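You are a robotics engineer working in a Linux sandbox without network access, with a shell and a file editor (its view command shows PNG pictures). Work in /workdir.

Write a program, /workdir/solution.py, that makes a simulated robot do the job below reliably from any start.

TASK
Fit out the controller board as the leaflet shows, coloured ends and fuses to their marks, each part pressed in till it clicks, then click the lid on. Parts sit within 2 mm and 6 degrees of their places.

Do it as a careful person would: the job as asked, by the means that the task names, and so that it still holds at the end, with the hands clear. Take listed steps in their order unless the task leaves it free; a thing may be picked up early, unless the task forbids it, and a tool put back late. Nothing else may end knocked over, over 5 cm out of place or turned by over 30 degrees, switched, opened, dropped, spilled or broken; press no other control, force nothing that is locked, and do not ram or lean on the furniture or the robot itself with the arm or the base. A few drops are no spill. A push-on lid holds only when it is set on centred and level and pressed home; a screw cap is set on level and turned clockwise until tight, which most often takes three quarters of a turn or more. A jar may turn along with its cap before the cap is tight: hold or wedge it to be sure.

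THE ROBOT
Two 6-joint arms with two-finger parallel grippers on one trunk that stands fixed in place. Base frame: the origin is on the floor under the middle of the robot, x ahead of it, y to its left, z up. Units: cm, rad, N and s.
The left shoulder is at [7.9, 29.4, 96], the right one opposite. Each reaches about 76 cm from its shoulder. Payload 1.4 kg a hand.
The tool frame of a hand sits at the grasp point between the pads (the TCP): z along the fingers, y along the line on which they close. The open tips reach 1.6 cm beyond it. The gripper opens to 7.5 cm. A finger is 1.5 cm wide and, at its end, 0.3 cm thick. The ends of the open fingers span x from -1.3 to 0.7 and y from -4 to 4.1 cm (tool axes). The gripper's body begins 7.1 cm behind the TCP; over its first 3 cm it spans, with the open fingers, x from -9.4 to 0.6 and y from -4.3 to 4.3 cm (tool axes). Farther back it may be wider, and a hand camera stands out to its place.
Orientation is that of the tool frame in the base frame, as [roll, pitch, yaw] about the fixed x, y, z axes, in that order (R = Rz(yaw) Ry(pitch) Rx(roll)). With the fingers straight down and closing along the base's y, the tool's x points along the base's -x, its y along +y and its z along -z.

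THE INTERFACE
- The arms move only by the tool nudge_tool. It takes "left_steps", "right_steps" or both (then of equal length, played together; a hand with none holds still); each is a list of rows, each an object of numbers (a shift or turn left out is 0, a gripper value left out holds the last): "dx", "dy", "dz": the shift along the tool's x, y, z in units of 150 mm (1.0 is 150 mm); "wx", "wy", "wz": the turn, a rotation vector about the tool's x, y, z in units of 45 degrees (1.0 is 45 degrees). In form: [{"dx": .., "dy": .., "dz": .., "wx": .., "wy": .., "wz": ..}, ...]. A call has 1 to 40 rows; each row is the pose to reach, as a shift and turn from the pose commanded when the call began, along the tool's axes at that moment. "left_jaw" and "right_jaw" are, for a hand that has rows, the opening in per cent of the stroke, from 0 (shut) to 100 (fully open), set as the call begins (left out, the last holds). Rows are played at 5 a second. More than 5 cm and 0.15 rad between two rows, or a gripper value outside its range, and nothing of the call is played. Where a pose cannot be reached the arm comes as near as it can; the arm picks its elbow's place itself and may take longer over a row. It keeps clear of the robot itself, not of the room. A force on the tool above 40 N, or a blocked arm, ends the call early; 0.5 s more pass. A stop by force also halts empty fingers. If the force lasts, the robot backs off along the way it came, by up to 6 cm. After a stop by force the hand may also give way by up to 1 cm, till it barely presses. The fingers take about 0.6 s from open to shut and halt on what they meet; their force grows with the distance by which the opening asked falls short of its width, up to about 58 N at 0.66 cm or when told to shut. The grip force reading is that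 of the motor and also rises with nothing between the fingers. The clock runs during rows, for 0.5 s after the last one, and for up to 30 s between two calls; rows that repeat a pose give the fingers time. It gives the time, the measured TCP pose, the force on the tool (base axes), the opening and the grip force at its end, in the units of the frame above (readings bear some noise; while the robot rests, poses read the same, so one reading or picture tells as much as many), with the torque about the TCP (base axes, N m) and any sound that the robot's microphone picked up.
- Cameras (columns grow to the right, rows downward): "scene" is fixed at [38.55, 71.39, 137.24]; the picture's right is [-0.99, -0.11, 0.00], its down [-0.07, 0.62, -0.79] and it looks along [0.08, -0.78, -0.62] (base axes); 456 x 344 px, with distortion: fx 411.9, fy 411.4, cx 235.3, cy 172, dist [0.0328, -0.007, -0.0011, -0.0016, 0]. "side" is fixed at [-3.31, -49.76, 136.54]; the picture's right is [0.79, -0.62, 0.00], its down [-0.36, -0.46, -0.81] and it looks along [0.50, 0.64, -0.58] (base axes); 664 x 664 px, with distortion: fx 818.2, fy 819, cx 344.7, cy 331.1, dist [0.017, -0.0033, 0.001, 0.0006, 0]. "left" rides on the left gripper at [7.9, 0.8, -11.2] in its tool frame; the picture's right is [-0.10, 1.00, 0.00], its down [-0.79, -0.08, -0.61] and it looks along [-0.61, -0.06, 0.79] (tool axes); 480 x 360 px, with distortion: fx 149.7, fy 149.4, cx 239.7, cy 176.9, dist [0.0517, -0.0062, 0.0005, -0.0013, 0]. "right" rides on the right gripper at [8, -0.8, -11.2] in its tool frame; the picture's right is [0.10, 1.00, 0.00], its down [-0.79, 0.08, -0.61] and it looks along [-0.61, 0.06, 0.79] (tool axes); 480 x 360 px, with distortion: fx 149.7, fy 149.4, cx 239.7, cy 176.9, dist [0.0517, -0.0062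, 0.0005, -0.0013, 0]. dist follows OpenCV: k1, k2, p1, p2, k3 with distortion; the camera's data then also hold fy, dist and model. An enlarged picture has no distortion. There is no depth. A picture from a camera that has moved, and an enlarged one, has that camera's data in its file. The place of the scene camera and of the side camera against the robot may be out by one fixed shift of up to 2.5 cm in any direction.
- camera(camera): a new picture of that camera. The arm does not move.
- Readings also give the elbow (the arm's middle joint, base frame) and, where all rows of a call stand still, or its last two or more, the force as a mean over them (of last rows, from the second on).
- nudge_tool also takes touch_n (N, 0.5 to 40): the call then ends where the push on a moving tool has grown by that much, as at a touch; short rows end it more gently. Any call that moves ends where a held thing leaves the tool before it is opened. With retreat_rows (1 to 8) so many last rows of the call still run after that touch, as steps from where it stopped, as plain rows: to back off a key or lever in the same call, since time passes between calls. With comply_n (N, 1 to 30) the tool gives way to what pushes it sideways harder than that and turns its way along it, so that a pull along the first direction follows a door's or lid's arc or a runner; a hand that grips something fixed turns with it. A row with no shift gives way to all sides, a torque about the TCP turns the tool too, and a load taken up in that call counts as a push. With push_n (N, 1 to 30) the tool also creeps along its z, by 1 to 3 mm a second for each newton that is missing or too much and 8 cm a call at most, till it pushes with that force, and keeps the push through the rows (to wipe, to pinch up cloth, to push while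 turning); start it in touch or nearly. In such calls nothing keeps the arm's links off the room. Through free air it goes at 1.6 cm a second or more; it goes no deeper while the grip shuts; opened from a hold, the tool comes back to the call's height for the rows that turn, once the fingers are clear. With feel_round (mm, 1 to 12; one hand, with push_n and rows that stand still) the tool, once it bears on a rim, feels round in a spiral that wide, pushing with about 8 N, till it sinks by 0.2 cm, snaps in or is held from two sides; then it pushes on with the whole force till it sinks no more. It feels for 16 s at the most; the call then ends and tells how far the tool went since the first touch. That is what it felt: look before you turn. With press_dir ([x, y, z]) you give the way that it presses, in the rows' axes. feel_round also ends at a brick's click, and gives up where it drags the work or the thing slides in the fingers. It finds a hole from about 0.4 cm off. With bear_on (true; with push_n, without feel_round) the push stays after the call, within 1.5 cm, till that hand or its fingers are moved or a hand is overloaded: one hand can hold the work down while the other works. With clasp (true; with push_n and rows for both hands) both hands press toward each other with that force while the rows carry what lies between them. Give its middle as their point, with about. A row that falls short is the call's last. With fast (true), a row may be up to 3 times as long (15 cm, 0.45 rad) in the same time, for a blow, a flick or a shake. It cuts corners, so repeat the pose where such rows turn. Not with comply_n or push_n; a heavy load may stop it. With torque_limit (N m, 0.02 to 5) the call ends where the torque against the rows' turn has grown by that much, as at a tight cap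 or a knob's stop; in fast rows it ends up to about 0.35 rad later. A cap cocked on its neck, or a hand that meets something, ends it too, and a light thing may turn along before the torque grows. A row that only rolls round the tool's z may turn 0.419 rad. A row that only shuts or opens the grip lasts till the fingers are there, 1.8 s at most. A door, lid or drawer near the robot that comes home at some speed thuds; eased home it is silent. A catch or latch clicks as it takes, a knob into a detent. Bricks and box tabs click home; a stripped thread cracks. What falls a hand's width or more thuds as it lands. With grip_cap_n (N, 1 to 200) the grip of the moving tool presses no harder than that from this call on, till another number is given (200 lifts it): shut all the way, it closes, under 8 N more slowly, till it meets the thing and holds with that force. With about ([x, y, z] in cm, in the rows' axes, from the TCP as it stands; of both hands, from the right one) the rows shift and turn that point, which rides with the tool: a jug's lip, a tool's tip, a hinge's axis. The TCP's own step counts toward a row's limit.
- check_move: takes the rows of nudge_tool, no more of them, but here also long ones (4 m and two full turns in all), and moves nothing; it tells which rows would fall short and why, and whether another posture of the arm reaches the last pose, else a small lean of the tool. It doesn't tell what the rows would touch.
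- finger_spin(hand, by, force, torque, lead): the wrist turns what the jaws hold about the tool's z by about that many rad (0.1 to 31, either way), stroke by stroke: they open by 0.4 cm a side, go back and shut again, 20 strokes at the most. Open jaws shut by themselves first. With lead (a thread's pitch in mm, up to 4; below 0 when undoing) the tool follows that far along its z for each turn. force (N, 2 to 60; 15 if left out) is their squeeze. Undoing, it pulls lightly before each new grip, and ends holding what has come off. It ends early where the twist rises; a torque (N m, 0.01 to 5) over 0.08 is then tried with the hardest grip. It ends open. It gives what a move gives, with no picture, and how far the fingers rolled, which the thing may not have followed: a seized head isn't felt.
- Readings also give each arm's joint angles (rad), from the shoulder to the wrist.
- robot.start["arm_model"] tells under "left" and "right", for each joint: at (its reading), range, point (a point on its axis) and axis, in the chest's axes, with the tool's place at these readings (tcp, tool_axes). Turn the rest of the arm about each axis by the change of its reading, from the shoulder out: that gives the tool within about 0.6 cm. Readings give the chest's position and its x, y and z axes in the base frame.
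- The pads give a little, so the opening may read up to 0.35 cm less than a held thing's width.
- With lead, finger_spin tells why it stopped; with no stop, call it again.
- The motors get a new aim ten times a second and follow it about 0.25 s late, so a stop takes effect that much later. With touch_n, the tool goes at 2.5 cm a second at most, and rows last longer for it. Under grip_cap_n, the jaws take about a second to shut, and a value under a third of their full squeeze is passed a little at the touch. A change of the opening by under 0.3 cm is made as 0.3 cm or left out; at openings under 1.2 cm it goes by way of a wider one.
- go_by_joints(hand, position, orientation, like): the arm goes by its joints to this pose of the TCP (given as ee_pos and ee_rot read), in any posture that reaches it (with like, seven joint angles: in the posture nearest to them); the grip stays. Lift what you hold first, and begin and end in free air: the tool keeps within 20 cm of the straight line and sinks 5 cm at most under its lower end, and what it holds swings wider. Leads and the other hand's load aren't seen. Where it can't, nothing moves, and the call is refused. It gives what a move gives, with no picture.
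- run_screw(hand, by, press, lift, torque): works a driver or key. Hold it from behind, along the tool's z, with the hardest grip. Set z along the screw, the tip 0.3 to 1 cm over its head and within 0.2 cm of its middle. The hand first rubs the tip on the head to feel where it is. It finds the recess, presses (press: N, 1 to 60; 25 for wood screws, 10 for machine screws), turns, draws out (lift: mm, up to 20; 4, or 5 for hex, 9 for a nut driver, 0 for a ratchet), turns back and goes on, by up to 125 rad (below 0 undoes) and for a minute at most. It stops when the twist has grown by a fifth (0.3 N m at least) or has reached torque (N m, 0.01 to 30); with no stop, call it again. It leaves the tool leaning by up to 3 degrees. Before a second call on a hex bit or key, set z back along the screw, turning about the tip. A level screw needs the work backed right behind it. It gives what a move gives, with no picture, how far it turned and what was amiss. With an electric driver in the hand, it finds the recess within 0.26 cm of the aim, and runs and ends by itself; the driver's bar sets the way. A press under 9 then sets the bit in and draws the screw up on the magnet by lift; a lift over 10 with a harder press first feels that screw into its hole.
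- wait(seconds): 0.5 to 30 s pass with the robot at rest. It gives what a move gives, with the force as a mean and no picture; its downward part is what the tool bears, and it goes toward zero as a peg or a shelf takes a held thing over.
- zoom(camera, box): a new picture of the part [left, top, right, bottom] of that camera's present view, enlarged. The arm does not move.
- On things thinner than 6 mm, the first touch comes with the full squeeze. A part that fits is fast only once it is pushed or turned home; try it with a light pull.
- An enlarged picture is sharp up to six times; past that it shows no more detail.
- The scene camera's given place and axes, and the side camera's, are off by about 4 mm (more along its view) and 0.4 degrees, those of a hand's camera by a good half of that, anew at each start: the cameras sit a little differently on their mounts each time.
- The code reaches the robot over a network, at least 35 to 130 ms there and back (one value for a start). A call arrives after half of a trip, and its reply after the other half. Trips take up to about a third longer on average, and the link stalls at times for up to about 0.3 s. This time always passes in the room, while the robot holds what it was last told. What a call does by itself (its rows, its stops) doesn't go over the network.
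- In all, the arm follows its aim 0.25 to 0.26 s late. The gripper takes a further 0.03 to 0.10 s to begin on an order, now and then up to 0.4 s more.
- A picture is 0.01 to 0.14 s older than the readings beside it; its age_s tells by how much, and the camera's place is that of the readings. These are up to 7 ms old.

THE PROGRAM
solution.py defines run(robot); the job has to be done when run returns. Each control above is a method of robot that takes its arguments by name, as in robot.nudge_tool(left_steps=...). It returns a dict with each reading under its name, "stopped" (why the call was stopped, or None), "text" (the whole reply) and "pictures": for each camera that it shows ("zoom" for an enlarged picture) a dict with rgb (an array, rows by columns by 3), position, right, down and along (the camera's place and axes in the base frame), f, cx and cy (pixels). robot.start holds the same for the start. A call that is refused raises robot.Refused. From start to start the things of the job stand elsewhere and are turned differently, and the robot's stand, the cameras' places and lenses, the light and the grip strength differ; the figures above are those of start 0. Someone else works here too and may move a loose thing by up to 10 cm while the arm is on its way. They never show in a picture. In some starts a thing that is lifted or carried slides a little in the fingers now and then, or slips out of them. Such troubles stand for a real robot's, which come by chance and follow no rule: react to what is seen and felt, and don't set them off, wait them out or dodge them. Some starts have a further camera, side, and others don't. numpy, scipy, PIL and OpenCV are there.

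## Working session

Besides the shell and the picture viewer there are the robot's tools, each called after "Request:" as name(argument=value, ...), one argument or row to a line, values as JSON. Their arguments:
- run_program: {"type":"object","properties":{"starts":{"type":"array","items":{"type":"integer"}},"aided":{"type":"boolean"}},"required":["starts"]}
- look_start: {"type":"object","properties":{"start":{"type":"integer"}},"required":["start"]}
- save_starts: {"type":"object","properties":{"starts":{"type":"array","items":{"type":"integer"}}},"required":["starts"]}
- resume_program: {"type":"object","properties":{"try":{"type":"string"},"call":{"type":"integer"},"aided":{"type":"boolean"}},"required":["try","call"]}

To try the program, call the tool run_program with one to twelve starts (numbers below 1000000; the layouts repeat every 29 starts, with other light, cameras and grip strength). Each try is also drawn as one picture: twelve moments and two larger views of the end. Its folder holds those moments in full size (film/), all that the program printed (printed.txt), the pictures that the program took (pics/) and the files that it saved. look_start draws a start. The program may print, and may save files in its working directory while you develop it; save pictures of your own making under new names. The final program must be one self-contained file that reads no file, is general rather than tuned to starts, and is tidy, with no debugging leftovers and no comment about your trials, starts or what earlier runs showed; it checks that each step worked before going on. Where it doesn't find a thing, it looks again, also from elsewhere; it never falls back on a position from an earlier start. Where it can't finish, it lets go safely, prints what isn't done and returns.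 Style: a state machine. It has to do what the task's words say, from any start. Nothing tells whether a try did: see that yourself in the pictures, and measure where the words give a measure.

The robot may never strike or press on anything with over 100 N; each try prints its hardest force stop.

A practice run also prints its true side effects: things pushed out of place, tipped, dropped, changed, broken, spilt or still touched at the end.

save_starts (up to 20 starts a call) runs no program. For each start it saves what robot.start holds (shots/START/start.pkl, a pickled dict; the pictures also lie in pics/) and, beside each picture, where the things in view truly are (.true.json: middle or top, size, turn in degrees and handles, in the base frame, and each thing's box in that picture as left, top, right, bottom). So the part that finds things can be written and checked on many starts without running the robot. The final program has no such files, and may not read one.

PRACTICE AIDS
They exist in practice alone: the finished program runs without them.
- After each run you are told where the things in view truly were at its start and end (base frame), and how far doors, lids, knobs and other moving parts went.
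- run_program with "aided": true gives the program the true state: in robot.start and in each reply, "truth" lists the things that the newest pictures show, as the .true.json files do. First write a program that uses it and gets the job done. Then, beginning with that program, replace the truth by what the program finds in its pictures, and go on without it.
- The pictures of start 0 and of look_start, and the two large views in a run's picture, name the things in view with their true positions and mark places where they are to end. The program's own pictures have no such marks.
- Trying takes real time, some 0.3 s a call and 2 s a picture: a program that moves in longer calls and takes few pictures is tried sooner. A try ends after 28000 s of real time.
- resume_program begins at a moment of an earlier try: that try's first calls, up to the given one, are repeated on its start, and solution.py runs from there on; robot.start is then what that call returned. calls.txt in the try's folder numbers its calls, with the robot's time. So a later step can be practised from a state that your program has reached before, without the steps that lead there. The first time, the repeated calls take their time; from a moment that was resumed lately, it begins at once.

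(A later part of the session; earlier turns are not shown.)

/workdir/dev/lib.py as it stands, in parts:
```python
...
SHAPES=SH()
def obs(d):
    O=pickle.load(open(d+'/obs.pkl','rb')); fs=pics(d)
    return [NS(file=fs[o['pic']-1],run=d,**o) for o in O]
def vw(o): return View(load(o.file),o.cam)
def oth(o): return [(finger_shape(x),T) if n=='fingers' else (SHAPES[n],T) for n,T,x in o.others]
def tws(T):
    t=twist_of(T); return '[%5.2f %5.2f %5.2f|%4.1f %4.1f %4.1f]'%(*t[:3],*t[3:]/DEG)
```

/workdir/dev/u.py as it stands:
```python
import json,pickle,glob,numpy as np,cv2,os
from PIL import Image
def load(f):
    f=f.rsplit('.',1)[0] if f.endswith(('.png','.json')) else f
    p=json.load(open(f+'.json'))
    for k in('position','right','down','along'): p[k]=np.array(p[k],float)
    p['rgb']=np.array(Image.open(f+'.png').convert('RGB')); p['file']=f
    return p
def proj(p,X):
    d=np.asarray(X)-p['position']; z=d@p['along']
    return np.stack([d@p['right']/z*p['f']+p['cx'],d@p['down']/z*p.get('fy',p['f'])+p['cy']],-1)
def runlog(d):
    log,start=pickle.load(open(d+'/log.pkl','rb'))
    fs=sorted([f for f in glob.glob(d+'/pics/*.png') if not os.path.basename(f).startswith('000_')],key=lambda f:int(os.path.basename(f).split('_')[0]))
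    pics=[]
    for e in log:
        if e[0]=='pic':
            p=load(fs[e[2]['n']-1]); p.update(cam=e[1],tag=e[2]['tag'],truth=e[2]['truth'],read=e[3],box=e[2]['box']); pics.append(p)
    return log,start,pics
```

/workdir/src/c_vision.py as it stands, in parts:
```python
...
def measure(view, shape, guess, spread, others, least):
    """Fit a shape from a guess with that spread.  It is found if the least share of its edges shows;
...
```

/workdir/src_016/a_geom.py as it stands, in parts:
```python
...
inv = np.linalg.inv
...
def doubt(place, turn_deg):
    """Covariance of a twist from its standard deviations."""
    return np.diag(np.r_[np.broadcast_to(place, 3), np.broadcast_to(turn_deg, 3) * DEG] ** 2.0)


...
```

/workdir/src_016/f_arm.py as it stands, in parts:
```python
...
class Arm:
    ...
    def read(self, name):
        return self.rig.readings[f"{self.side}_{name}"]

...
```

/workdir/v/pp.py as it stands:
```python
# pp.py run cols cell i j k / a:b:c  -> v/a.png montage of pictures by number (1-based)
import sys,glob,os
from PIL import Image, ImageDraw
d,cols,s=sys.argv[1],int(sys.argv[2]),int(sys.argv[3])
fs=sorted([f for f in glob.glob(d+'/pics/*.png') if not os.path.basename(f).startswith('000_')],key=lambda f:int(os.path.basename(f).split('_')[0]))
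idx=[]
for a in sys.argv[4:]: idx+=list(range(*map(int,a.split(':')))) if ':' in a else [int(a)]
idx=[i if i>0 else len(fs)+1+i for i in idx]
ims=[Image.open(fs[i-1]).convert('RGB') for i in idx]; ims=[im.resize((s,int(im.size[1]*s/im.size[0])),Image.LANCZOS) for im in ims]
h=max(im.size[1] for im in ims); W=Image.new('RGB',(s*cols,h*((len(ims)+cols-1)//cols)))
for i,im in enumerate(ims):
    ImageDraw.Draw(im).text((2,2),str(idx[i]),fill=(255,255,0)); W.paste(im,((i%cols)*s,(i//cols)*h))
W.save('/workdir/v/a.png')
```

View /workdir/runs/017_start66/film/07_364s.png

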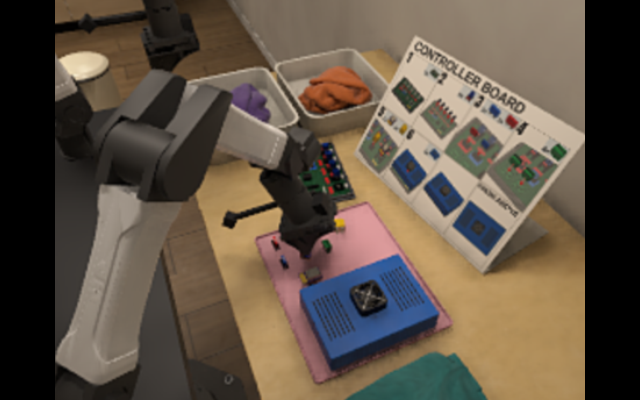

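```bash
cd /workdir && python3 v/pp.py runs/017_start66 4 400 73 76 77 78 79 80 94 95 96 97 98 106; python3 v/t23.py runs/017_start66 150 200 | cut -c1-200
```

```text
150 250.9 move 7 cmd [55.321 -9.906 77.425] read-cmd [ 0.049 -0.044  0.195] [-0.04 -0.31 -0.52] [0.4   1.08  1.    0.745 1.721 0.41 ]
151 252.2 move 4 cmd [55.314 -9.974 79.365] read-cmd [-0.044  0.054 -0.245] [-0.03 -0.23  0.09] [0.401 1.051 0.995 0.777 1.723 0.41 ]
152 252.3    zoom                              read-cmd [-0.07   0.092 -0.238] [ 0.09 -0.2   0.07] 0.025
153 256.7 move 18 cmd [40.9   -5.088 80.839] read-cmd [-0.17   0.058  0.161] [0.22 0.49 0.69] [0.668 0.67  1.606 0.731 1.929 1.215]
154 256.8    zoom                              read-cmd [-0.181  0.023  0.18 ] [0.21 0.48 0.63] 0.046
155 259.6 move 10 cmd [40.907 -5.194 77.925] read-cmd [-0.037  0.084  0.165] [0.49 0.24 0.19] [0.667 0.726 1.637 0.642 1.929 1.215]
156 261.4 move 6 cmd [40.907 -5.194 77.475] read-cmd [-0.087  0.104  0.185] [0.49 0.24 0.19] [0.667 0.733 1.644 0.627 1.929 1.215]
157 263.0 move 4 cmd [40.907 -5.194 77.325] read-cmd [-0.117  0.124  0.165] [0.44 0.27 0.28] [0.668 0.738 1.644 0.623 1.93  1.215]
158 264.5 move 4 cmd [40.907 -5.194 77.175] read-cmd [-0.107  0.084  0.265] [0.44 0.27 0.28] [0.667 0.738 1.646 0.621 1.93  1.215]
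159 266.1 move 4 cmd [40.907 -5.194 77.175] read-cmd [-0.167  0.104 -0.055] [0.2  0.29 0.31] [0.668 0.745 1.648 0.616 1.932 1.215]
160 268.3 move 8 cmd [40.681 -5.137 80.825] read-cmd [-0.021 -0.013 -0.255] [0.02 0.1  0.07] [0.67  0.677 1.613 0.721 1.932 1.213]
161 268.4    zoom                              read-cmd [-0.023 -0.032 -0.256] [ 0.06 -0.03  0.1 ] 0.019
162 274.7 move 28 cmd [ 24.2   -33.545  97.046] read-cmd [ 0.13   0.005 -0.066] [-0.58  0.17 -0.74] [-0.148 -0.155  2.011  1.29   1.592 -0.108]
163 282.5 move 35 cmd [40.681 -7.023 81.789] read-cmd [0.169 0.063 0.171] [-0.25 -0.56  0.7 ] [0.819 0.883 1.197 0.719 1.655 0.288]
164 282.6    zoom                              read-cmd [0.231 0.072 0.159] [-0.17 -0.55  0.73] 0.044
165 285.0 move 7 cmd [40.29  -7.649 79.678] read-cmd [0.15  0.179 0.322] [ 0.13 -0.27  0.76] [0.826 0.923 1.201 0.686 1.635 0.267]
166 285.2    zoom                              read-cmd [0.217 0.184 0.33 ] [ 0.19 -0.25  0.7 ] 0.025
167 286.9 move 5 cmd [40.218 -7.695 78.438] read-cmd [0.132 0.175 0.232] [ 0.25 -0.19 -0.2 ] [0.827 0.948 1.208 0.66  1.632 0.269]
168 287.0    zoom                              read-cmd [0.188 0.194 0.2  ] [ 0.38 -0.19 -0.24] 0.041
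169 288.5 move 4 cmd [40.321 -7.581 77.944] read-cmd [-0.021  0.071  0.176] [ 0.18  0.08 -0.58] [0.827 0.958 1.211 0.649 1.634 0.269]
170 288.6    zoom                              read-cmd [0.032 0.065 0.149] [ 0.18  0.02 -0.57] 0.046
171 291.3 move 7 cmd [40.321 -7.581 77.944] read-cmd [ 0.049 -0.039  0.156] [ 0.06 -0.12 -0.58] [0.827 0.962 1.206 0.649 1.634 0.269]
172 292.7 move 4 cmd [40.32  -7.566 79.836] read-cmd [-0.01   0.036 -0.306] [-0.14  0.01 -0.04] [0.827 0.935 1.197 0.684 1.634 0.269]
173 292.8    zoom                              read-cmd [ 0.034  0.03  -0.355] [-0.01  0.03 -0.05] 0.033
174 298.0 move 22 cmd [54.783 11.26  81.973] read-cmd [ 0.147 -0.01   0.227] [ 0.03 -0.59  0.18] [0.368 0.969 1.028 0.808 1.63  0.202]
175 298.1    zoom                              read-cmd [ 0.168 -0.005  0.203] [ 0.12 -0.54  0.22] 0.036
176 300.3 move 7 cmd [55.213 11.464 80.001] read-cmd [-0.083  0.016  0.239] [-0.06  0.3   0.  ] [0.363 0.988 1.072 0.738 1.632 0.204]
177 300.4    zoom                              read-cmd [-0.044  0.028  0.202] [-0.1   0.27 -0.  ] 0.036
178 302.5 move 5 cmd [55.17  11.356 79.042] read-cmd [0.24  0.024 0.268] [ 0.16 -1.02 -0.26] [0.361 1.105 0.876 0.888 1.627 0.204]
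179 302.6    zoom                              read-cmd [ 0.296 -0.007  0.244] [ 0.21 -0.95 -0.25] 0.043
180 304.6 move 5 cmd [55.499 11.289 78.616] read-cmd [-0.109 -0.089  0.134] [-0.2   0.35 -0.53] [0.365 1.126 0.857 0.894 1.63  0.213]
181 304.7    zoom                              read-cmd [-0.092 -0.066  0.115] [-0.21  0.31 -0.52] 0.027
182 309.6 move 19 cmd [55.195 11.275 78.587] read-cmd [-0.225 -0.045  0.273] [-0.39  0.43  0.18] [0.372 0.972 1.166 0.632 1.646 0.211]
183 309.8    zoom                              read-cmd [-0.185 -0.076  0.229] [-0.37  0.5   0.2 ] 0.016
184 314.3 move 18 cmd [54.527 11.42  78.084] read-cmd [ 0.393 -0.19   0.666] [-0.76 -1.04  0.3 ] [0.374 0.972 1.169 0.627 1.648 0.211]
185 314.4    zoom                              read-cmd [ 0.432 -0.161  0.634] [-0.73 -0.95  0.3 ] 0.037
186 318.6 move 17 cmd [54.136 11.538 77.634] read-cmd [ 0.754 -0.318  0.976] [-0.81 -1.67  0.18] [0.374 0.977 1.162 0.635 1.649 0.209]
187 318.8    zoom                              read-cmd [ 0.775 -0.332  0.964] [-0.79 -1.63  0.14] 0.034
188 323.0 move 17 cmd [53.779 11.637 77.176] read-cmd [ 1.091 -0.447  1.264] [-1.12 -2.65  0.16] [0.375 0.977 1.168 0.627 1.649 0.209]
189 323.1    zoom                              read-cmd [ 1.123 -0.444  1.258] [-1.05 -2.58  0.13] 0.044
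190 325.3 move 7 cmd [54.87 11.19 78.44] read-cmd [ 0.09 -0.05  0.26] [-0.1  -0.33 -0.02] [0.375 0.974 1.168 0.627 1.649 0.211]
191 326.9 move 4 cmd [54.87 11.19 78.44] read-cmd [-0.1   0.02  0.05] [-0.04  0.12 -0.02] [0.375 0.972 1.176 0.623 1.649 0.211]
192 329.1 move 8 cmd [54.693 11.24  82.222] read-cmd [ 0.077  0.04  -0.342] [ 0.08 -0.08  0.16] [0.374 0.927 1.124 0.724 1.649 0.211]
193 329.2    zoom                              read-cmd [ 0.115  0.049 -0.37 ] [ 0.11 -0.06  0.11] 0.034
194 337.4 move 31 cmd [24.422 34.062 96.819] read-cmd [ 0.138  0.148 -0.139] [ 0.44 -0.14  0.6 ] [-0.178 -0.223  2.065  1.218  1.571 -0.192]
195 344.9 move 34 cmd [55.706 -5.106 81.461] read-cmd [0.004 0.126 0.059] [0.28 0.13 0.8 ] [0.494 1.052 0.911 0.778 1.787 0.487]
196 345.0    zoom                              read-cmd [-0.053  0.139  0.067] [0.3  0.12 0.74] 0.046
197 347.5 move 8 cmd [55.346 -4.865 79.169] read-cmd [-0.066  0.035  0.331] [-0.23  0.32  0.82] [0.501 1.075 0.946 0.737 1.789 0.489]
198 347.6    zoom                              read-cmd [-0.091  0.031  0.365] [-0.24  0.32  0.81] 0.021
199 349.3 move 5 cmd [55.274 -4.809 77.902] read-cmd [-0.124  0.029  0.198] [-0.23  0.12  0.83] [0.503 1.089 0.976 0.693 1.789 0.492]
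```

View /workdir/v/a.png

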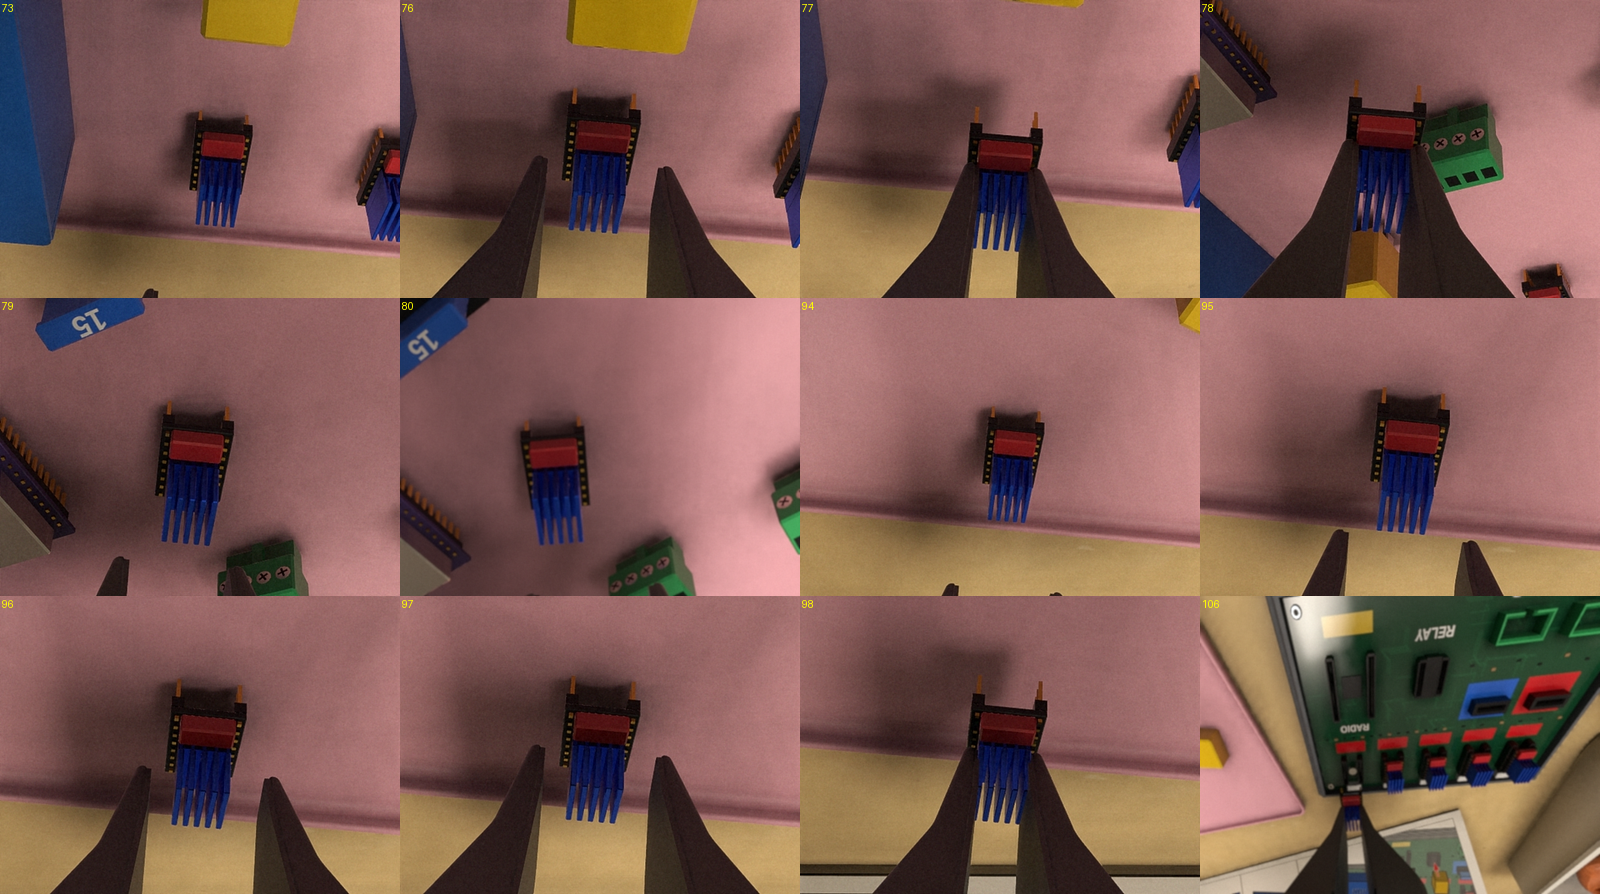

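```bash
cd /workdir && python3 v/t23.py runs/017_start68 438 510 | grep -v zoom | cut -c1-200; python3 v/pp.py runs/017_start68 4 400 200 201 203 207 208 211 215 222 224 225 226 227
```

```text
438 742.7 move 27 cmd [55.61  16.64  82.887] read-cmd [ 0.09  -0.13   0.233] [-0.08 -0.36 -0.96] [0.271 0.843 1.234 0.675 1.696 0.435]
440 744.9 move 7 cmd [56.137 16.39  80.643] read-cmd [-0.077  0.17   0.257] [ 0.51  0.17 -0.46] [0.267 0.895 1.225 0.642 1.695 0.435]
442 746.6 move 4 cmd [56.032 16.308 79.797] read-cmd [-0.022  0.212  0.323] [ 0.65 -0.16 -0.23] [0.267 0.904 1.241 0.616 1.695 0.435]
444 748.6 move 5 cmd [56.013 16.318 79.309] read-cmd [-0.033  0.202  0.401] [ 0.6  -0.05 -0.1 ] [0.267 0.913 1.243 0.611 1.693 0.435]
446 751.0 move 7 cmd [55.859 16.553 82.969] read-cmd [ 0.051  0.047 -0.409] [0.09 0.19 0.07] [0.265 0.876 1.192 0.705 1.693 0.433]
448 753.4 move 8 cmd [55.912 16.538 80.386] read-cmd [0.288 0.032 0.194] [ 0.32 -0.75  0.86] [0.255 0.991 1.044 0.806 1.655 0.419]
450 755.2 move 4 cmd [56.256 16.46  79.618] read-cmd [0.004 0.01  0.192] [0.26 0.15 0.35] [0.253 1.014 1.033 0.801 1.648 0.414]
452 757.0 move 4 cmd [56.369 16.509 79.307] read-cmd [-0.189 -0.039  0.183] [ 0.23  0.51 -0.47] [0.255 1.016 1.042 0.792 1.649 0.415]
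454 761.1 move 16 cmd [56.127 16.566 79.11 ] read-cmd [ 0.053 -0.016  0.16 ] [-0.15  0.08 -0.14] [0.253 1.021 1.042 0.791 1.649 0.414]
456 765.4 move 17 cmd [56.006 16.711 78.605] read-cmd [ 0.034 -0.061  0.205] [-0.36  0.02 -0.15] [0.253 1.025 1.051 0.784 1.649 0.414]
458 769.8 move 17 cmd [55.922 16.787 77.881] read-cmd [ 0.038 -0.287  0.709] [-0.78  0.01 -0.31] [0.253 1.03  1.049 0.782 1.644 0.414]
460 772.0 move 7 cmd [55.845 16.53  81.854] read-cmd [ 0.035  0.03  -0.354] [0.05 0.18 0.03] [0.253 0.997 0.995 0.876 1.644 0.414]
462 774.3 move 7 cmd [56.679 16.429 80.087] read-cmd [0.251 0.051 0.253] [ 0.29 -0.42  0.62] [0.243 1.079 0.887 0.908 1.616 0.393]
464 776.2 move 5 cmd [57.168 16.324 80.342] read-cmd [-0.188  0.026 -0.332] [ 0.08  0.83 -0.53] [0.269 0.953 1.154 0.66  1.702 0.436]
466 777.9 move 4 cmd [56.666 16.139 80.411] read-cmd [-0.216  0.071 -0.331] [ 0.22  0.67 -0.27] [0.274 0.932 1.192 0.644 1.703 0.443]
468 780.1 move 7 cmd [56.481 16.191 79.521] read-cmd [-0.041  0.079  0.189] [0.09 0.05 0.58] [0.272 0.935 1.199 0.632 1.702 0.44 ]
470 784.4 move 17 cmd [56.119 16.387 79.273] read-cmd [ 0.251 -0.057  0.197] [-0.13 -0.3   0.11] [0.272 0.944 1.19  0.642 1.703 0.442]
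472 789.0 move 18 cmd [55.823 16.547 78.52 ] read-cmd [ 0.787 -0.187  0.47 ] [-0.28 -1.85  0.45] [0.26  1.033 1.03  0.778 1.669 0.426]
474 793.4 move 17 cmd [55.815 16.68  77.957] read-cmd [ 0.865 -0.16   0.853] [-0.46 -1.82  0.44] [0.251 1.033 1.037 0.768 1.653 0.421]
476 797.8 move 17 cmd [55.667 16.919 77.472] read-cmd [ 0.973 -0.329  1.208] [-0.73 -2.19  0.26] [0.251 1.037 1.035 0.768 1.653 0.419]
478 802.2 move 17 cmd [55.491 17.058 77.122] read-cmd [ 1.099 -0.438  1.448] [-1.12 -2.93  0.16] [0.251 1.033 1.049 0.757 1.653 0.419]
480 806.6 move 17 cmd [55.245 17.176 76.77 ] read-cmd [ 1.355 -0.496  1.71 ] [-1.46 -3.37  0.17] [0.25  1.035 1.047 0.757 1.653 0.419]
482 810.8 move 16 cmd [55.316 17.213 76.5  ] read-cmd [ 1.284 -0.633  1.87 ] [-1.79 -2.73 -0.27] [0.257 1.047 1.026 0.775 1.669 0.421]
484 815.1 move 17 cmd [55.11  17.186 76.104] read-cmd [ 1.48  -0.566  2.066] [-1.38 -3.57  0.15] [0.251 1.08  0.969 0.824 1.656 0.419]
486 819.4 move 16 cmd [55.227 17.268 75.767] read-cmd [ 1.323 -0.548  2.163] [-1.82 -3.15  0.13] [0.248 1.086 0.965 0.826 1.651 0.417]
488 822.2 move 10 cmd [56.489 16.735 81.186] read-cmd [ 0.101  0.015 -0.316] [0.12 0.08 0.05] [0.248 1.059 0.901 0.922 1.655 0.417]
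490 824.1 move 5 cmd [56.772 16.448 79.857] read-cmd [0.178 0.182 0.123] [ 0.26 -0.47  0.08] [0.244 1.171 0.716 1.04  1.635 0.417]
492 826.2 move 5 cmd [57.237 16.354 79.744] read-cmd [-0.227  0.056 -0.204] [ 0.13  1.09 -0.71] [0.257 1.072 0.932 0.857 1.667 0.428]
494 828.4 move 5 cmd [56.715 16.42  79.315] read-cmd [ 0.915 -0.14   0.235] [-0.11 -2.47  0.55] [0.25  1.168 0.74  0.984 1.648 0.421]
496 830.4 move 5 cmd [57.322 16.018 80.082] read-cmd [-0.002  0.202 -0.032] [0.4  0.14 0.41] [0.25  1.21  0.635 1.08  1.637 0.419]
498 832.0 move 4 cmd [57.847 16.081 79.929] read-cmd [-0.767  0.099 -0.899] [0.93 1.38 0.77] [0.246 1.232 0.63  1.08  1.618 0.412]
500 835.0 move 7 cmd [57.256 16.171 82.689] read-cmd [-0.396  0.089 -2.669] [ 0.24  1.32 -0.03] [0.246 1.21  0.635 1.1   1.618 0.412]
502 838.1 move 6 cmd [56.662 16.322 83.146] read-cmd [-0.172  0.028 -1.616] [0.04 0.44 0.01] [0.246 1.185 0.625 1.141 1.618 0.412]
504 841.0 move 7 cmd [56.598 16.335 85.023] read-cmd [ 0.202 -0.005 -2.683] [0.08 0.44 0.09] [0.244 1.173 0.618 1.143 1.618 0.412]
506 843.9 move 6 cmd [56.554 16.416 85.515] read-cmd [ 0.196 -0.006 -2.765] [0.06 0.38 0.02] [0.243 1.157 0.632 1.14  1.618 0.41 ]
507 851.8 move 31 cmd [43.353 -6.463 82.033] read-cmd [0.307 0.083 0.037] [ 0.25 -0.53  0.56] [ 0.833  1.007  0.962  1.     1.518 -1.304]
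509 854.3 move 9 cmd [43.387 -6.415 79.222] read-cmd [ 0.083  0.205 -0.282] [ 0.54 -0.28  0.5 ] [ 0.81   0.993  1.112  0.833  1.45  -1.307]
```

View /workdir/v/a.png

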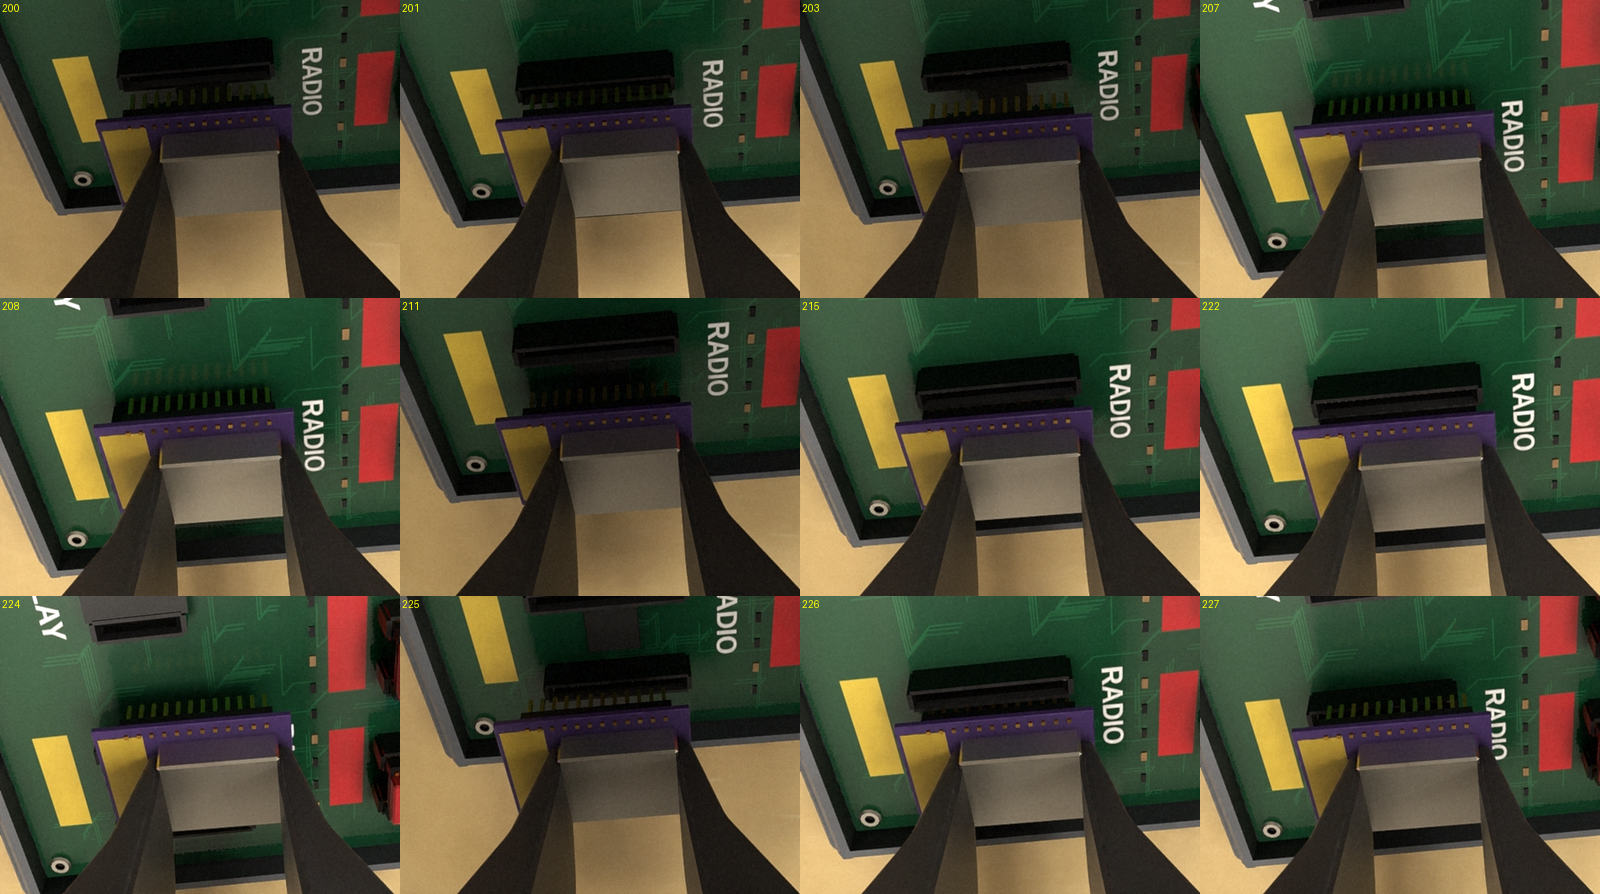

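```bash
cd /workdir && cat src/d_kin.py
```

```text
# ----------------------------------------------------------------------------- kinematics

TURNING = [0, 1, 3, 4, 5, 6]


class Chain:
    """The six turning joints of an arm: base, shoulder, elbow, wrist pitch, wrist yaw, roll."""

    def __init__(self, start, side):
        model = start["arm_model"][side]
        chest = pose(np.array(start["chest axes"]).T, start["chest position"])
        self.at = np.array(model["at"])[TURNING]
        self.range = np.array(model["range"])[TURNING]
        self.points = apply(chest, np.array(model["point"])[TURNING])
        axes = np.array(model["axis"])[TURNING] @ chest[:3, :3].T
        self.axes = axes / norm(axes, axis=1)[:, None]
        u, _, vt = np.linalg.svd(np.array(model["tool_axes"]).T)
        self.tool = chest @ pose(u @ vt, model["tcp"])
        self.base = self.points[0]
        along = np.linalg.lstsq(np.c_[self.axes[4], -self.axes[5]], self.points[5] - self.points[4], rcond=None)[0]
        wrist = self.points[5] + along[1] * self.axes[5]
        self.wrist = apply(inv(self.tool), wrist)
        ahead = np.cross(self.axes[1], (0, 0, 1))
        self.heading = np.arctan2(ahead[1], ahead[0])
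        joints = (np.array([*self.points[1:4], wrist]) - self.base) @ (ahead + (0, 0, 1j))
        self.shoulder, self.links = joints[0], np.diff(joints)
        self.pointing = self.tool[:3, 2] @ (ahead + (0, 0, 1j))

    def forward(self, q):
        """The tool's pose, and per joint the twist of the tool (its own axes) for a unit turn."""
        T, lines = np.eye(4), []
        for point, axis, angle in zip(self.points, self.axes, q - self.at):
            lines.append((apply(T, point), T[:3, :3] @ axis))
            turn = rotation(axis * angle)
            T = T @ pose(turn, point - turn @ point)
        T = T @ self.tool
        points, axes = np.array(lines).transpose(1, 0, 2)
        return T, np.c_[np.cross(axes, T[:3, 3] - points) @ T[:3, :3], axes @ T[:3, :3]].T

    def inverse(self, T):
        """Joint angles (elbow up) for poses of the tool, and the reach (cm) left to spare."""
        R = T[..., :3, :3]
        wrist = R @ self.wrist + T[..., :3, 3] - self.base
        heading = np.arctan2(wrist[..., 1], wrist[..., 0])
        zero = np.zeros_like(heading)
        ahead = np.stack([np.cos(heading), np.sin(heading), zero], -1)
        side = np.stack([-np.sin(heading), np.cos(heading), zero], -1)
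        pointing = (R[..., 2] * ahead).sum(-1) + 1j * R[..., 2, 2]
        pitch = np.angle(pointing / self.pointing)
        goal = (norm(wrist[..., :2], axis=-1) + 1j * wrist[..., 2]
                - self.links[2] * np.exp(1j * pitch) - self.shoulder)
        upper, fore, far = abs(self.links[0]), abs(self.links[1]), abs(goal)
        rise = np.arccos(np.clip((upper ** 2 + far ** 2 - fore ** 2) / (2 * upper * far), -1, 1))
        elbow = upper * np.exp(1j * (np.angle(goal) + rise))
        first, second = np.angle(elbow / self.links[0]), np.angle((goal - elbow) / self.links[1])
        now, then = (side[..., None] * R).sum(-2), self.axes[1] @ self.tool[:3, :3]
        yaw = np.arcsin(np.clip(now[..., 2], -1, 1)) - np.arcsin(then[2])
        roll = np.arctan2(now[..., 0], now[..., 1]) - np.arctan2(then[0], then[1])
        yaw_sense = np.sign(np.cross(self.axes[4], self.tool[:3, 2]) @ self.axes[1])
        change = np.stack([wrap(heading - self.heading) * np.sign(self.axes[0, 2]), -first,
                           wrap(first - second), wrap(second - pitch), yaw * yaw_sense,
                           roll * np.sign(self.axes[5] @ self.tool[:3, 2])], -1)
        return self.at + change, upper + fore - far

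    def joints(self, T):
        """The inverse for one pose, polished so that forward gives that pose back."""
        q = self.inverse(T)[0]
        for _ in range(2):
            here, rates = self.forward(q)
            scale = np.array([1, 1, 1, 25, 25, 25])
            rates = rates * scale[:, None]
            q = q + np.linalg.solve(rates.T @ rates + 0.3 * np.eye(6), rates.T @ (scale * twist_of(inv(here) @ T)))
        return q

    def slack(self, T, offsets):
        """Room that poses leave to the arm's limits and to the trunk, in cm or tenths of a rad."""
        q, spare = self.inverse(T)
        to_ends = np.minimum(q - offsets - self.range[:, 0], self.range[:, 1] - q + offsets).min(-1)
        wrist = T[..., :3, :3] @ self.wrist + T[..., :3, 3] - self.base
        return np.min([spare, 10 * to_ends, np.maximum(wrist[..., 0] - 19.0, wrist[..., 2] - 9.0)], 0)

    def bent(self, T):
        """The pose, leant a little and then drawn in, as far as it takes to keep the elbow from straightening."""
        inward = (self.base - apply(T, self.wrist)) * (1, 1, 0)
        inward /= norm(inward)
        short = max(0.0, 0.6 - self.inverse(T)[1])
        lean = min(short, 1.3)
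        tip = apply(T, (0, 0, 2.5))
        return shift(*tip + (short - lean) * inward) @ spin(*np.cross((0, 0, lean / norm(self.wrist)), inward)) @ shift(*-tip) @ T
```

```bash
cd /workdir && tac runs/017_start61/trace.txt | sed '/== termi/q' | tac | cut -c1-200; cat src/c_vision.py
```

```text
== terminal block left head 0 lean 25 cost 0.7 at [ 42.7 -10.2  74.2] to slot [40.5 17.2]
  approach #400
    p177 termi 0.95/146 tool[ 0.02  0.59  3.64| 1.4  0.3  0.7] F[-6.  6.  1.] w2.58
  straddle #402
    p178 termi 0.94/195 tool[ 0.07  0.11  1.68| 0.4  0.2  0.0] F[-0.  0.  2.] w2.58
    p179 termi 0.92/207 tool[ 0.05  0.06  0.51| 0.5  0.1  0.0] F[-1.  1.  2.] w2.58
    p180 termi 0.84/178 tool[ 0.04  0.05 -0.06| 0.2  0.3 -0.0] F[-7.  6.  2.] w2.58
  take #408
    p181 termi 0.81/131 held[-0.16  0.09  0.05|-0.3  0.3 -0.4] F[ 1. -3. -3.] w1.29
  carry #411
  sight #412
    p182 board 0.44/252 MISS
    p184 board 0.79/214
    p185 board 0.84/504
  choose #418
  carry #418
  sight #419
    p186 board 0.42/249 MISS
    p188 board 0.77/191
    p189 board 0.83/497
  choose #425
  carry #425
  sight #426
    p190 board 0.40/237 MISS
    p192 board 0.80/209
    p193 board 0.83/497
  choose #432
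  carry #432
  sight #433
    p194 board 0.41/240 MISS
  put_back #434
  carry #434
  set_down #435
    p195 termi 0.78/131 off[-0.12 -0.01  3.29|-0.4  0.1  0.2] held[-0.16  0.09  0.05|-0.3  0.4 -0.4] F[-2.  2.  1.] w1.29
  release #440
  inspect #442
    p196 termi 0.94/165 tool[ 0.02 -0.37  2.88| 0.0  0.3  0.2] F[ 0. -0. -3.] w2.19
  choose #443
  finish #443
cpu 65.08896647899999 pics 196
# ----------------------------------------------------------------------------- vision

def tone(rgb):
    """Two hue coordinates that shade hardly changes, and the brightness, all logarithmic."""
    c = np.log(np.asarray(rgb, np.float32) + 14)
    r, g, b = c[..., 0], c[..., 1], c[..., 2]
    return np.stack([(r - g) * 0.707, (2 * b - r - g) * 0.408, c.max(-1)], -1)


PAINT_TONES = tone([PAINTS[name] for name in PAINT_NAMES])
MATT = np.isin(PAINT_NAMES, ("pink", "wood"))


def likeness(seen, paint):
    """How well tones suit a paint (index), 0 to 1, allowing for glare and shade."""
    want = PAINT_TONES[paint]
    hue = want[..., :2]
    strength = (hue ** 2).sum(-1)
    gain = np.clip((seen[..., :2] * hue).sum(-1) / (strength + 1e-4), np.where(MATT[paint], 0.9, 0.6), 1.7)
    off = ((seen[..., :2] - gain[..., None] * hue) ** 2).sum(-1) / (np.where(MATT[paint], 0.05, 0.13) ** 2 + 0.02 * strength)
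    light = seen[..., 2] - want[..., 2]
    off = off + ((light - np.clip(light, -0.9, 0.55)) / 0.3) ** 2
    return np.exp(-0.5 * off)


class View:
    """An undistorted picture.  Its pose is the best belief of where the camera stood."""

    def __init__(self, picture, camera_pose):
        self.rgb, self.pose = picture["rgb"].astype(np.float32), camera_pose
        self.f, self.centre = picture["f"], np.array([picture["cx"], picture["cy"]])
        self.size = np.array(self.rgb.shape[1::-1])

    def project(self, points):
        """Pixels of points given in the camera's axes."""
        return points[..., :2] / np.maximum(points[..., 2:], 0.05) * self.f + self.centre

    def sample(self, pixels):
        flat = pixels.reshape(len(pixels), -1, 2).astype(np.float32)
        out = cv2.remap(self.rgb, flat, None, cv2.INTER_LINEAR, borderMode=cv2.BORDER_REPLICATE)
        return out.reshape(*pixels.shape[:-1], 3)

    def inside(self, pixels, margin=0):
        return ((pixels >= margin) & (pixels <= self.size - 1 - margin)).all(-1)


def picture_pose(picture):
    u, _, vt = np.linalg.svd(np.c_[picture["right"], picture["down"], picture["along"]])
    return pose(u @ vt, picture["position"])


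def cast(view, bodies, pixels):
    """What the pixels see of bodies, (shape, pose in the camera's axes): body, face and paint."""
    rays = np.c_[(pixels - view.centre) / view.f, np.ones(len(pixels))]
    nearest = np.zeros(len(pixels))
    body, face = np.full((2, len(pixels)), -1)
    paint = np.full(len(pixels), UNKNOWN)
    u, v = pixels.T
    for number, (shape, T) in enumerate(bodies):
        corners = apply(T, shape.corners)
        outline = view.project(corners)
        low, high = outline.min(1), outline.max(1)
        normals = shape.normals @ T[:3, :3].T
        offsets = shape.offsets + normals @ T[:3, 3]
        shown = (high > pixels.min(0)).all(1) & (low < pixels.max(0)).all(1)
        shown &= (corners[..., 2].max(1) > 0) & (offsets < 0).any(1)
        for s in np.flatnonzero(shown):
            at = np.flatnonzero((u >= low[s, 0]) & (u <= high[s, 0]) & (v >= low[s, 1]) & (v <= high[s, 1]))
            if not len(at):
                continue
            closeness = rays[at] @ (normals[s] / (offsets[s, :, None] + 1e-12)).T
            front = np.flatnonzero(offsets[s] < 0)
            enter = closeness[:, front].min(1)
            hit = (enter >= closeness[:, offsets[s] >= 0].max(1, initial=0)) & (enter > nearest[at])
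            at, side = at[hit], front[closeness[hit][:, front].argmin(1)]
            nearest[at], body[at], face[at], paint[at] = enter[hit], number, 6 * s + side, shape.paints[s]
    return body, face, paint


class Edges:
    """Points on those edges of a shape that a view should show."""

    def __init__(self, view, shape, T, others=(), spacing=5.0):
        corners = apply(T, shape.corners)
        facing = shape.offsets + (shape.normals @ T[:3, :3].T) @ T[:3, 3] < 0
        ends = corners[:, EDGE_CORNERS]
        pixels = view.project(ends)
        length = norm(pixels[:, :, 1] - pixels[:, :, 0], axis=-1)
        usable = facing[:, EDGE_FACES].any(-1) & shape.tracked & (ends[..., 2].min(-1) > 1) & (length > 5)
        solid, edge = np.nonzero(usable)
        counts = np.clip(length[usable] / spacing, 1, 40).astype(int)
        part = np.concatenate([(np.arange(n) + 0.7) / (n + 0.4) for n in counts] + [[]])
        solid, edge = np.repeat(solid, counts), np.repeat(edge, counts)
        along = (pixels[solid, edge, 1] - pixels[solid, edge, 0]) / length[solid, edge, None]
        across = along[:, ::-1] * (1, -1)
        points = shape.edge_points(solid, edge, part)
        at = view.project(apply(T, points))
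        keep = np.flatnonzero(view.inside(at, 4))
        paint = np.zeros((0, 2, 3), int)
        if len(keep):
            sides = np.outer((-1, 1), np.linspace(0.4, shape.finest, 3))
            probes = at[keep, None, None] + across[keep, None, None] * sides[..., None]
            body, face, paint = (a.reshape(-1, 2, 3) for a in cast(view, [(shape, T), *others], probes.reshape(-1, 2)))
            look = paint * 6 + face % 6
            own = ((body[..., 0] == 0) & (face[..., 0] // 6 == solid[keep, None])).any(1)
            good = own & (paint == paint[..., :1]).all((1, 2))
            crease = (look == look[..., :1]).all((1, 2)) & (look[:, 0, 0] != look[:, 1, 0])
            good &= (paint[:, 0, 0] != paint[:, 1, 0]) | (crease & shape.creased[solid[keep]])
            good &= ~np.isin(paint, DARK).all((1, 2))
            keep, paint = keep[good], paint[good]
        self.solid, self.edge, self.part = solid[keep], edge[keep], part[keep]
        self.points = shape.edge_points(self.solid, self.edge, self.part, inv(T)[:3, 3])
        self.at, self.along, self.across = view.project(apply(T, self.points)), along[keep], across[keep]
        self.paints = paint[..., 0]

    def search(self, view, reach):
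        """Colour steps within reach (px) across each point: their offsets and how well they suit."""
        steps = np.arange(-reach - 4, reach + 5)
        grid = (self.at[:, None, None] + self.across[:, None, None] * steps[:, None, None]
                + self.along[:, None, None] * np.array([-1.5, -0.5, 0.5, 1.5])[:, None])
        strip = view.sample(grid).mean(2)
        strip = (strip[:, :-2] + 2 * strip[:, 1:-1] + strip[:, 2:]) / 4
        slope = norm(strip[:, 3:-1] - strip[:, 1:-3], axis=-1)
        before, here, after = slope[:, :-2], slope[:, 1:-1], slope[:, 2:]
        peak = (here > before) & (here >= after)
        offsets = steps[4:-4] + np.where(peak, 0.5 * (before - after) / (before - 2 * here + after - 1e-6), 0)
        one, two = tone(strip[:, 1:-5]), tone(strip[:, 5:-1])
        first, second = self.paints[:, :1], self.paints[:, 1:]
        suits = (np.where(first == UNKNOWN, 1 - 0.9 * likeness(one, second), likeness(one, first))
                 * np.where(second == UNKNOWN, 1 - 0.9 * likeness(two, first), likeness(two, second)))
        change = (two - one) * (1, 1, 0.6)
        contrast = norm(change, axis=-1) + 1e-6
        wanted = (PAINT_TONES[second] - PAINT_TONES[first]) * (1, 1, 0.6)
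        sense = (change * wanted).sum(-1) / (contrast * (norm(wanted, axis=-1) + 1e-6))
        known = (first != second) & (first != UNKNOWN) & (second != UNKNOWN)
        suits = np.where(known, np.clip(sense, 0, 1) ** 2 * (0.15 + 0.85 * np.sqrt(suits)), 0.7 * suits)
        return offsets, peak * suits * contrast ** 2 / (contrast ** 2 + 0.15 ** 2) * here ** 2 / (here ** 2 + 6.0 ** 2)

    def offsets_at(self, view, T):
        """How far across its edge each point has moved at pose T, and the rates of that per twist."""
        seen = apply(T, self.points)
        moved = ((view.project(seen) - self.at) * self.across).sum(1)
        rate = np.c_[self.across, -(self.across * seen[:, :2]).sum(1) / seen[:, 2]] * view.f / seen[:, 2:]
        rate = rate @ T[:3, :3]
        return moved, np.c_[rate, np.cross(self.points, rate)]


class Fit:
    """A shape's pose in a camera's axes, its information matrix, and the share of edges found."""

    def __init__(self, T, information=np.zeros((6, 6)), share=0.0, count=0):
        self.T, self.information, self.share, self.count = T, information, share, count
        self.pull, self.found = np.zeros(6), False


def slide(view, shape, T, others, reach, spacing):
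    """Move a shape across the picture, by up to reach (px), to where most of its edges show."""
    edges = Edges(view, shape, T, others, spacing)
    if len(edges.at) < 8:
        return T
    blur = 1.0 + reach / 25
    span = int(reach * 1.42) + 2
    merit = cv2.GaussianBlur(edges.search(view, span)[1].astype(np.float32), (0, 1), blur)
    line = np.arange(-reach, reach + 0.1, blur)
    moves = np.stack(np.meshgrid(line, line), -1).reshape(-1, 2)
    total = np.take_along_axis(merit, np.rint(edges.across @ moves.T).astype(int) + span, 1).sum(0)
    best = moves[np.argmax(total * (1 - 0.1 * (moves ** 2).sum(1) / reach ** 2))]
    depth = np.median(apply(T, edges.points)[:, 2])
    return shift(*(best * depth / view.f)) @ T


def fit(view, shape, guess, prior, others=(), reach=0.0, bands=(7.0, 3.0, 1.2), start=None):
    """Fit a shape to a view from a guess that has the information matrix prior.

    It is first sought within reach (cm); its edges are then drawn to the picture's within
    ever narrower bands (px).  others are bodies that hide it or lie behind it.
    """
    T = guess if start is None else start
    if reach:
        T = slide(view, shape, T, others, min(reach * view.f / norm(T[:3, 3]), 110), 1.5 * shape.spacing)
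    for band in bands:
        edges = Edges(view, shape, T, others, shape.spacing)
        if len(edges.at) < 8:
            return Fit(guess)
        offsets, merit = edges.search(view, int(2.5 * band) + 1)
        for width in band * np.array([1, 1, 0.8, 0.65, 0.5, 0.5]):
            moved, rates = edges.offsets_at(view, T)
            gaps = offsets - moved[:, None]
            pull = merit * np.exp(-0.5 * (gaps / width) ** 2)
            total = pull.sum(1)
            gap = (pull * gaps).sum(1) / (total + 1e-9)
            trust = total / (total + 0.15) / (width ** 2 + 0.5)
            information = rates.T @ (rates * trust[:, None])
            step = np.linalg.solve(information + prior, rates.T @ (trust * gap) - prior @ twist_of(inv(guess) @ T))
            T = T @ twisted(step)
    found = (merit * (abs(gaps) < 1.3)).max(1) > 0.12
    return Fit(T, information, found.mean(), found.sum())


def measure(view, shape, guess, spread, others, least):
    """Fit a shape from a guess with that spread.  It is found if the least share of its edges shows;
    its information then allows for the errors of the shape, which tell most along the line of sight."""
    prior = inv(spread + doubt(0.03, 0.1))
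    reach = 0.25 + 2.5 * np.sqrt(np.linalg.eigvalsh(spread[:3, :3])[-1])
    best = fit(view, shape, guess, prior, others, reach, (7, 4, 2, 1.2))
    if best.share < 0.75:
        rivals = [fit(view, shape, guess, prior, others, 0, bands) for bands in ((10, 6, 3, 2, 1.2), (3, 2, 1.2))]
        best = max(best, *rivals, key=lambda f: f.count * f.share)
    best.found = best.share >= least and best.count >= 14
    ray = best.T[:3, :3].T @ best.T[:3, 3]
    blur = 0.6 * norm(ray) / (view.f * min(2 * np.sqrt(np.prod((shape.high - shape.low)[:2])), 6.0))
    floor = doubt(0.008, 0.1)
    floor[:3, :3] += np.outer(ray, ray) * blur ** 2
    temper = inv(np.eye(6) + best.information @ floor)
    best.pull = temper @ (best.information + prior) @ twist_of(inv(guess) @ best.T)
    best.information = temper @ best.information
    return best
```

```bash
cd /workdir && sed -n '/def tpose/,$p' dev/pm.py; cat > v/t51.py <<'E'
exec(open('/workdir/dev/lib.py').read())
O=obs('runs/017_start61')
for o in O:
    if o.pic in (182,186,190) and o.name=='board':
        v=vw(o); print(o.pic,o.share,tws(inv(o.guess)@o.T), np.sqrt(np.diag(o.spread)))
        for sp in (o.spread,o.spread+doubt((1.0, 1.0, 0), (0, 0, 3)),o.spread+doubt(0.5,1.5)):
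            m=measure(v,SHAPES['board'],o.guess,sp,oth(o),0.5); print('   ',m.share,m.count,tws(inv(o.guess)@m.T))
print([(o.pic,round(o.share,2)) for o in O if o.state=='sight' and o.name=='board'])
E
python3 v/t51.py; python3 v/pp.py runs/017_start61 2 900 182 185
```

```text
def tpose(t): return flat_pose(*t['centre'][:2],t['foot_top_z'][0],t['yaw']*DEG)
def draw(view,items,k=2,crop=False,size=None):
    im=cv2.resize(np.clip(view.rgb,0,255).astype(np.uint8),None,fx=k,fy=k,interpolation=cv2.INTER_CUBIC); A=[]
    for shape,T,others in items:
        e=Edges(view,shape,T,others,shape.spacing)
        if not len(e.at): continue
        o,m=e.search(view,3); ok=(m*(abs(o)<1.3)).max(1)>.12; A.append(e.at)
        for a,g in zip(e.at,ok): cv2.circle(im,tuple(int(x*16) for x in (a+.5)*k-.5),16,(0,255,255) if g else (255,0,255),-1,cv2.LINE_AA,4)
    if crop and A:
        A=np.concatenate(A)*k; c=(A.min(0)+A.max(0))/2; r=int((A.max(0)-A.min(0)).max()*.6)
        im=cv2.getRectSubPix(im,(2*r,2*r),tuple(map(float,c)))
    if size: im=cv2.resize(im,(size,im.shape[0]*size//im.shape[1]),interpolation=cv2.INTER_AREA)
    return im
def sheet(ims,cols,f='/workdir/v/a.png',labels=None):
    h=max(i.shape[0] for i in ims); w=max(i.shape[1] for i in ims)
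    W=np.zeros((h*((len(ims)+cols-1)//cols),w*cols,3),np.uint8)
    for n,i in enumerate(ims):
        W[n//cols*h:n//cols*h+i.shape[0],n%cols*w:n%cols*w+i.shape[1]]=i
        if labels: cv2.putText(W,str(labels[n]),(n%cols*w+3,n//cols*h+14),0,.5,(255,255,0),1,cv2.LINE_AA)
    Image.fromarray(W).save(f)
182 0.43826086956521737 [-0.10  0.09 -0.17|-0.3  0.4 -0.3] [0.38 0.41 0.19 0.01 0.01 0.02]
    0.4355400696864111 250 [-0.10  0.09 -0.17|-0.3  0.4 -0.3]
    0.43826086956521737 252 [-0.10  0.09 -0.17|-0.3  0.4 -0.3]
    0.43205574912891986 248 [-0.10  0.09 -0.17|-0.3  0.4 -0.3]
186 0.4206081081081081 [-0.49 -0.04 -0.13|-0.3 -0.1  0.1] [0.4  0.44 0.21 0.01 0.01 0.02]
    0.418212478920742 248 [-0.49 -0.04 -0.13|-0.3 -0.1  0.1]
    0.4206081081081081 249 [-0.49 -0.04 -0.13|-0.3 -0.1  0.1]
    0.4225589225589226 251 [-0.49 -0.04 -0.13|-0.3 -0.1  0.1]
190 0.4044368600682594 [-0.45 -0.00 -0.11|-0.2 -0.2  0.1] [0.4  0.44 0.22 0.01 0.01 0.02]
    0.4044368600682594 237 [-0.45 -0.00 -0.11|-0.2 -0.2  0.1]
    0.4044368600682594 237 [-0.45 -0.00 -0.11|-0.2 -0.2  0.1]
    0.40476190476190477 238 [-0.45 -0.00 -0.11|-0.2 -0.2  0.1]
[(34, np.float64(0.88)), (57, np.float64(0.87)), (78, np.float64(0.87)), (101, np.float64(0.87)), (122, np.float64(0.79)), (140, np.float64(0.89)), (154, np.float64(0.8)), (169, np.float64(0.94)), (182, np.float64(0.44)), (184, np.float64(0.79)), (185, np.float64(0.84)), (186, np.float64(0.42)), (188, np.float64(0.77)), (189, np.float64(0.83)), (190, np.float64(0.4)), (192, np.float64(0.8)), (193, np.float64(0.83)), (194, np.float64(0.41))]
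```

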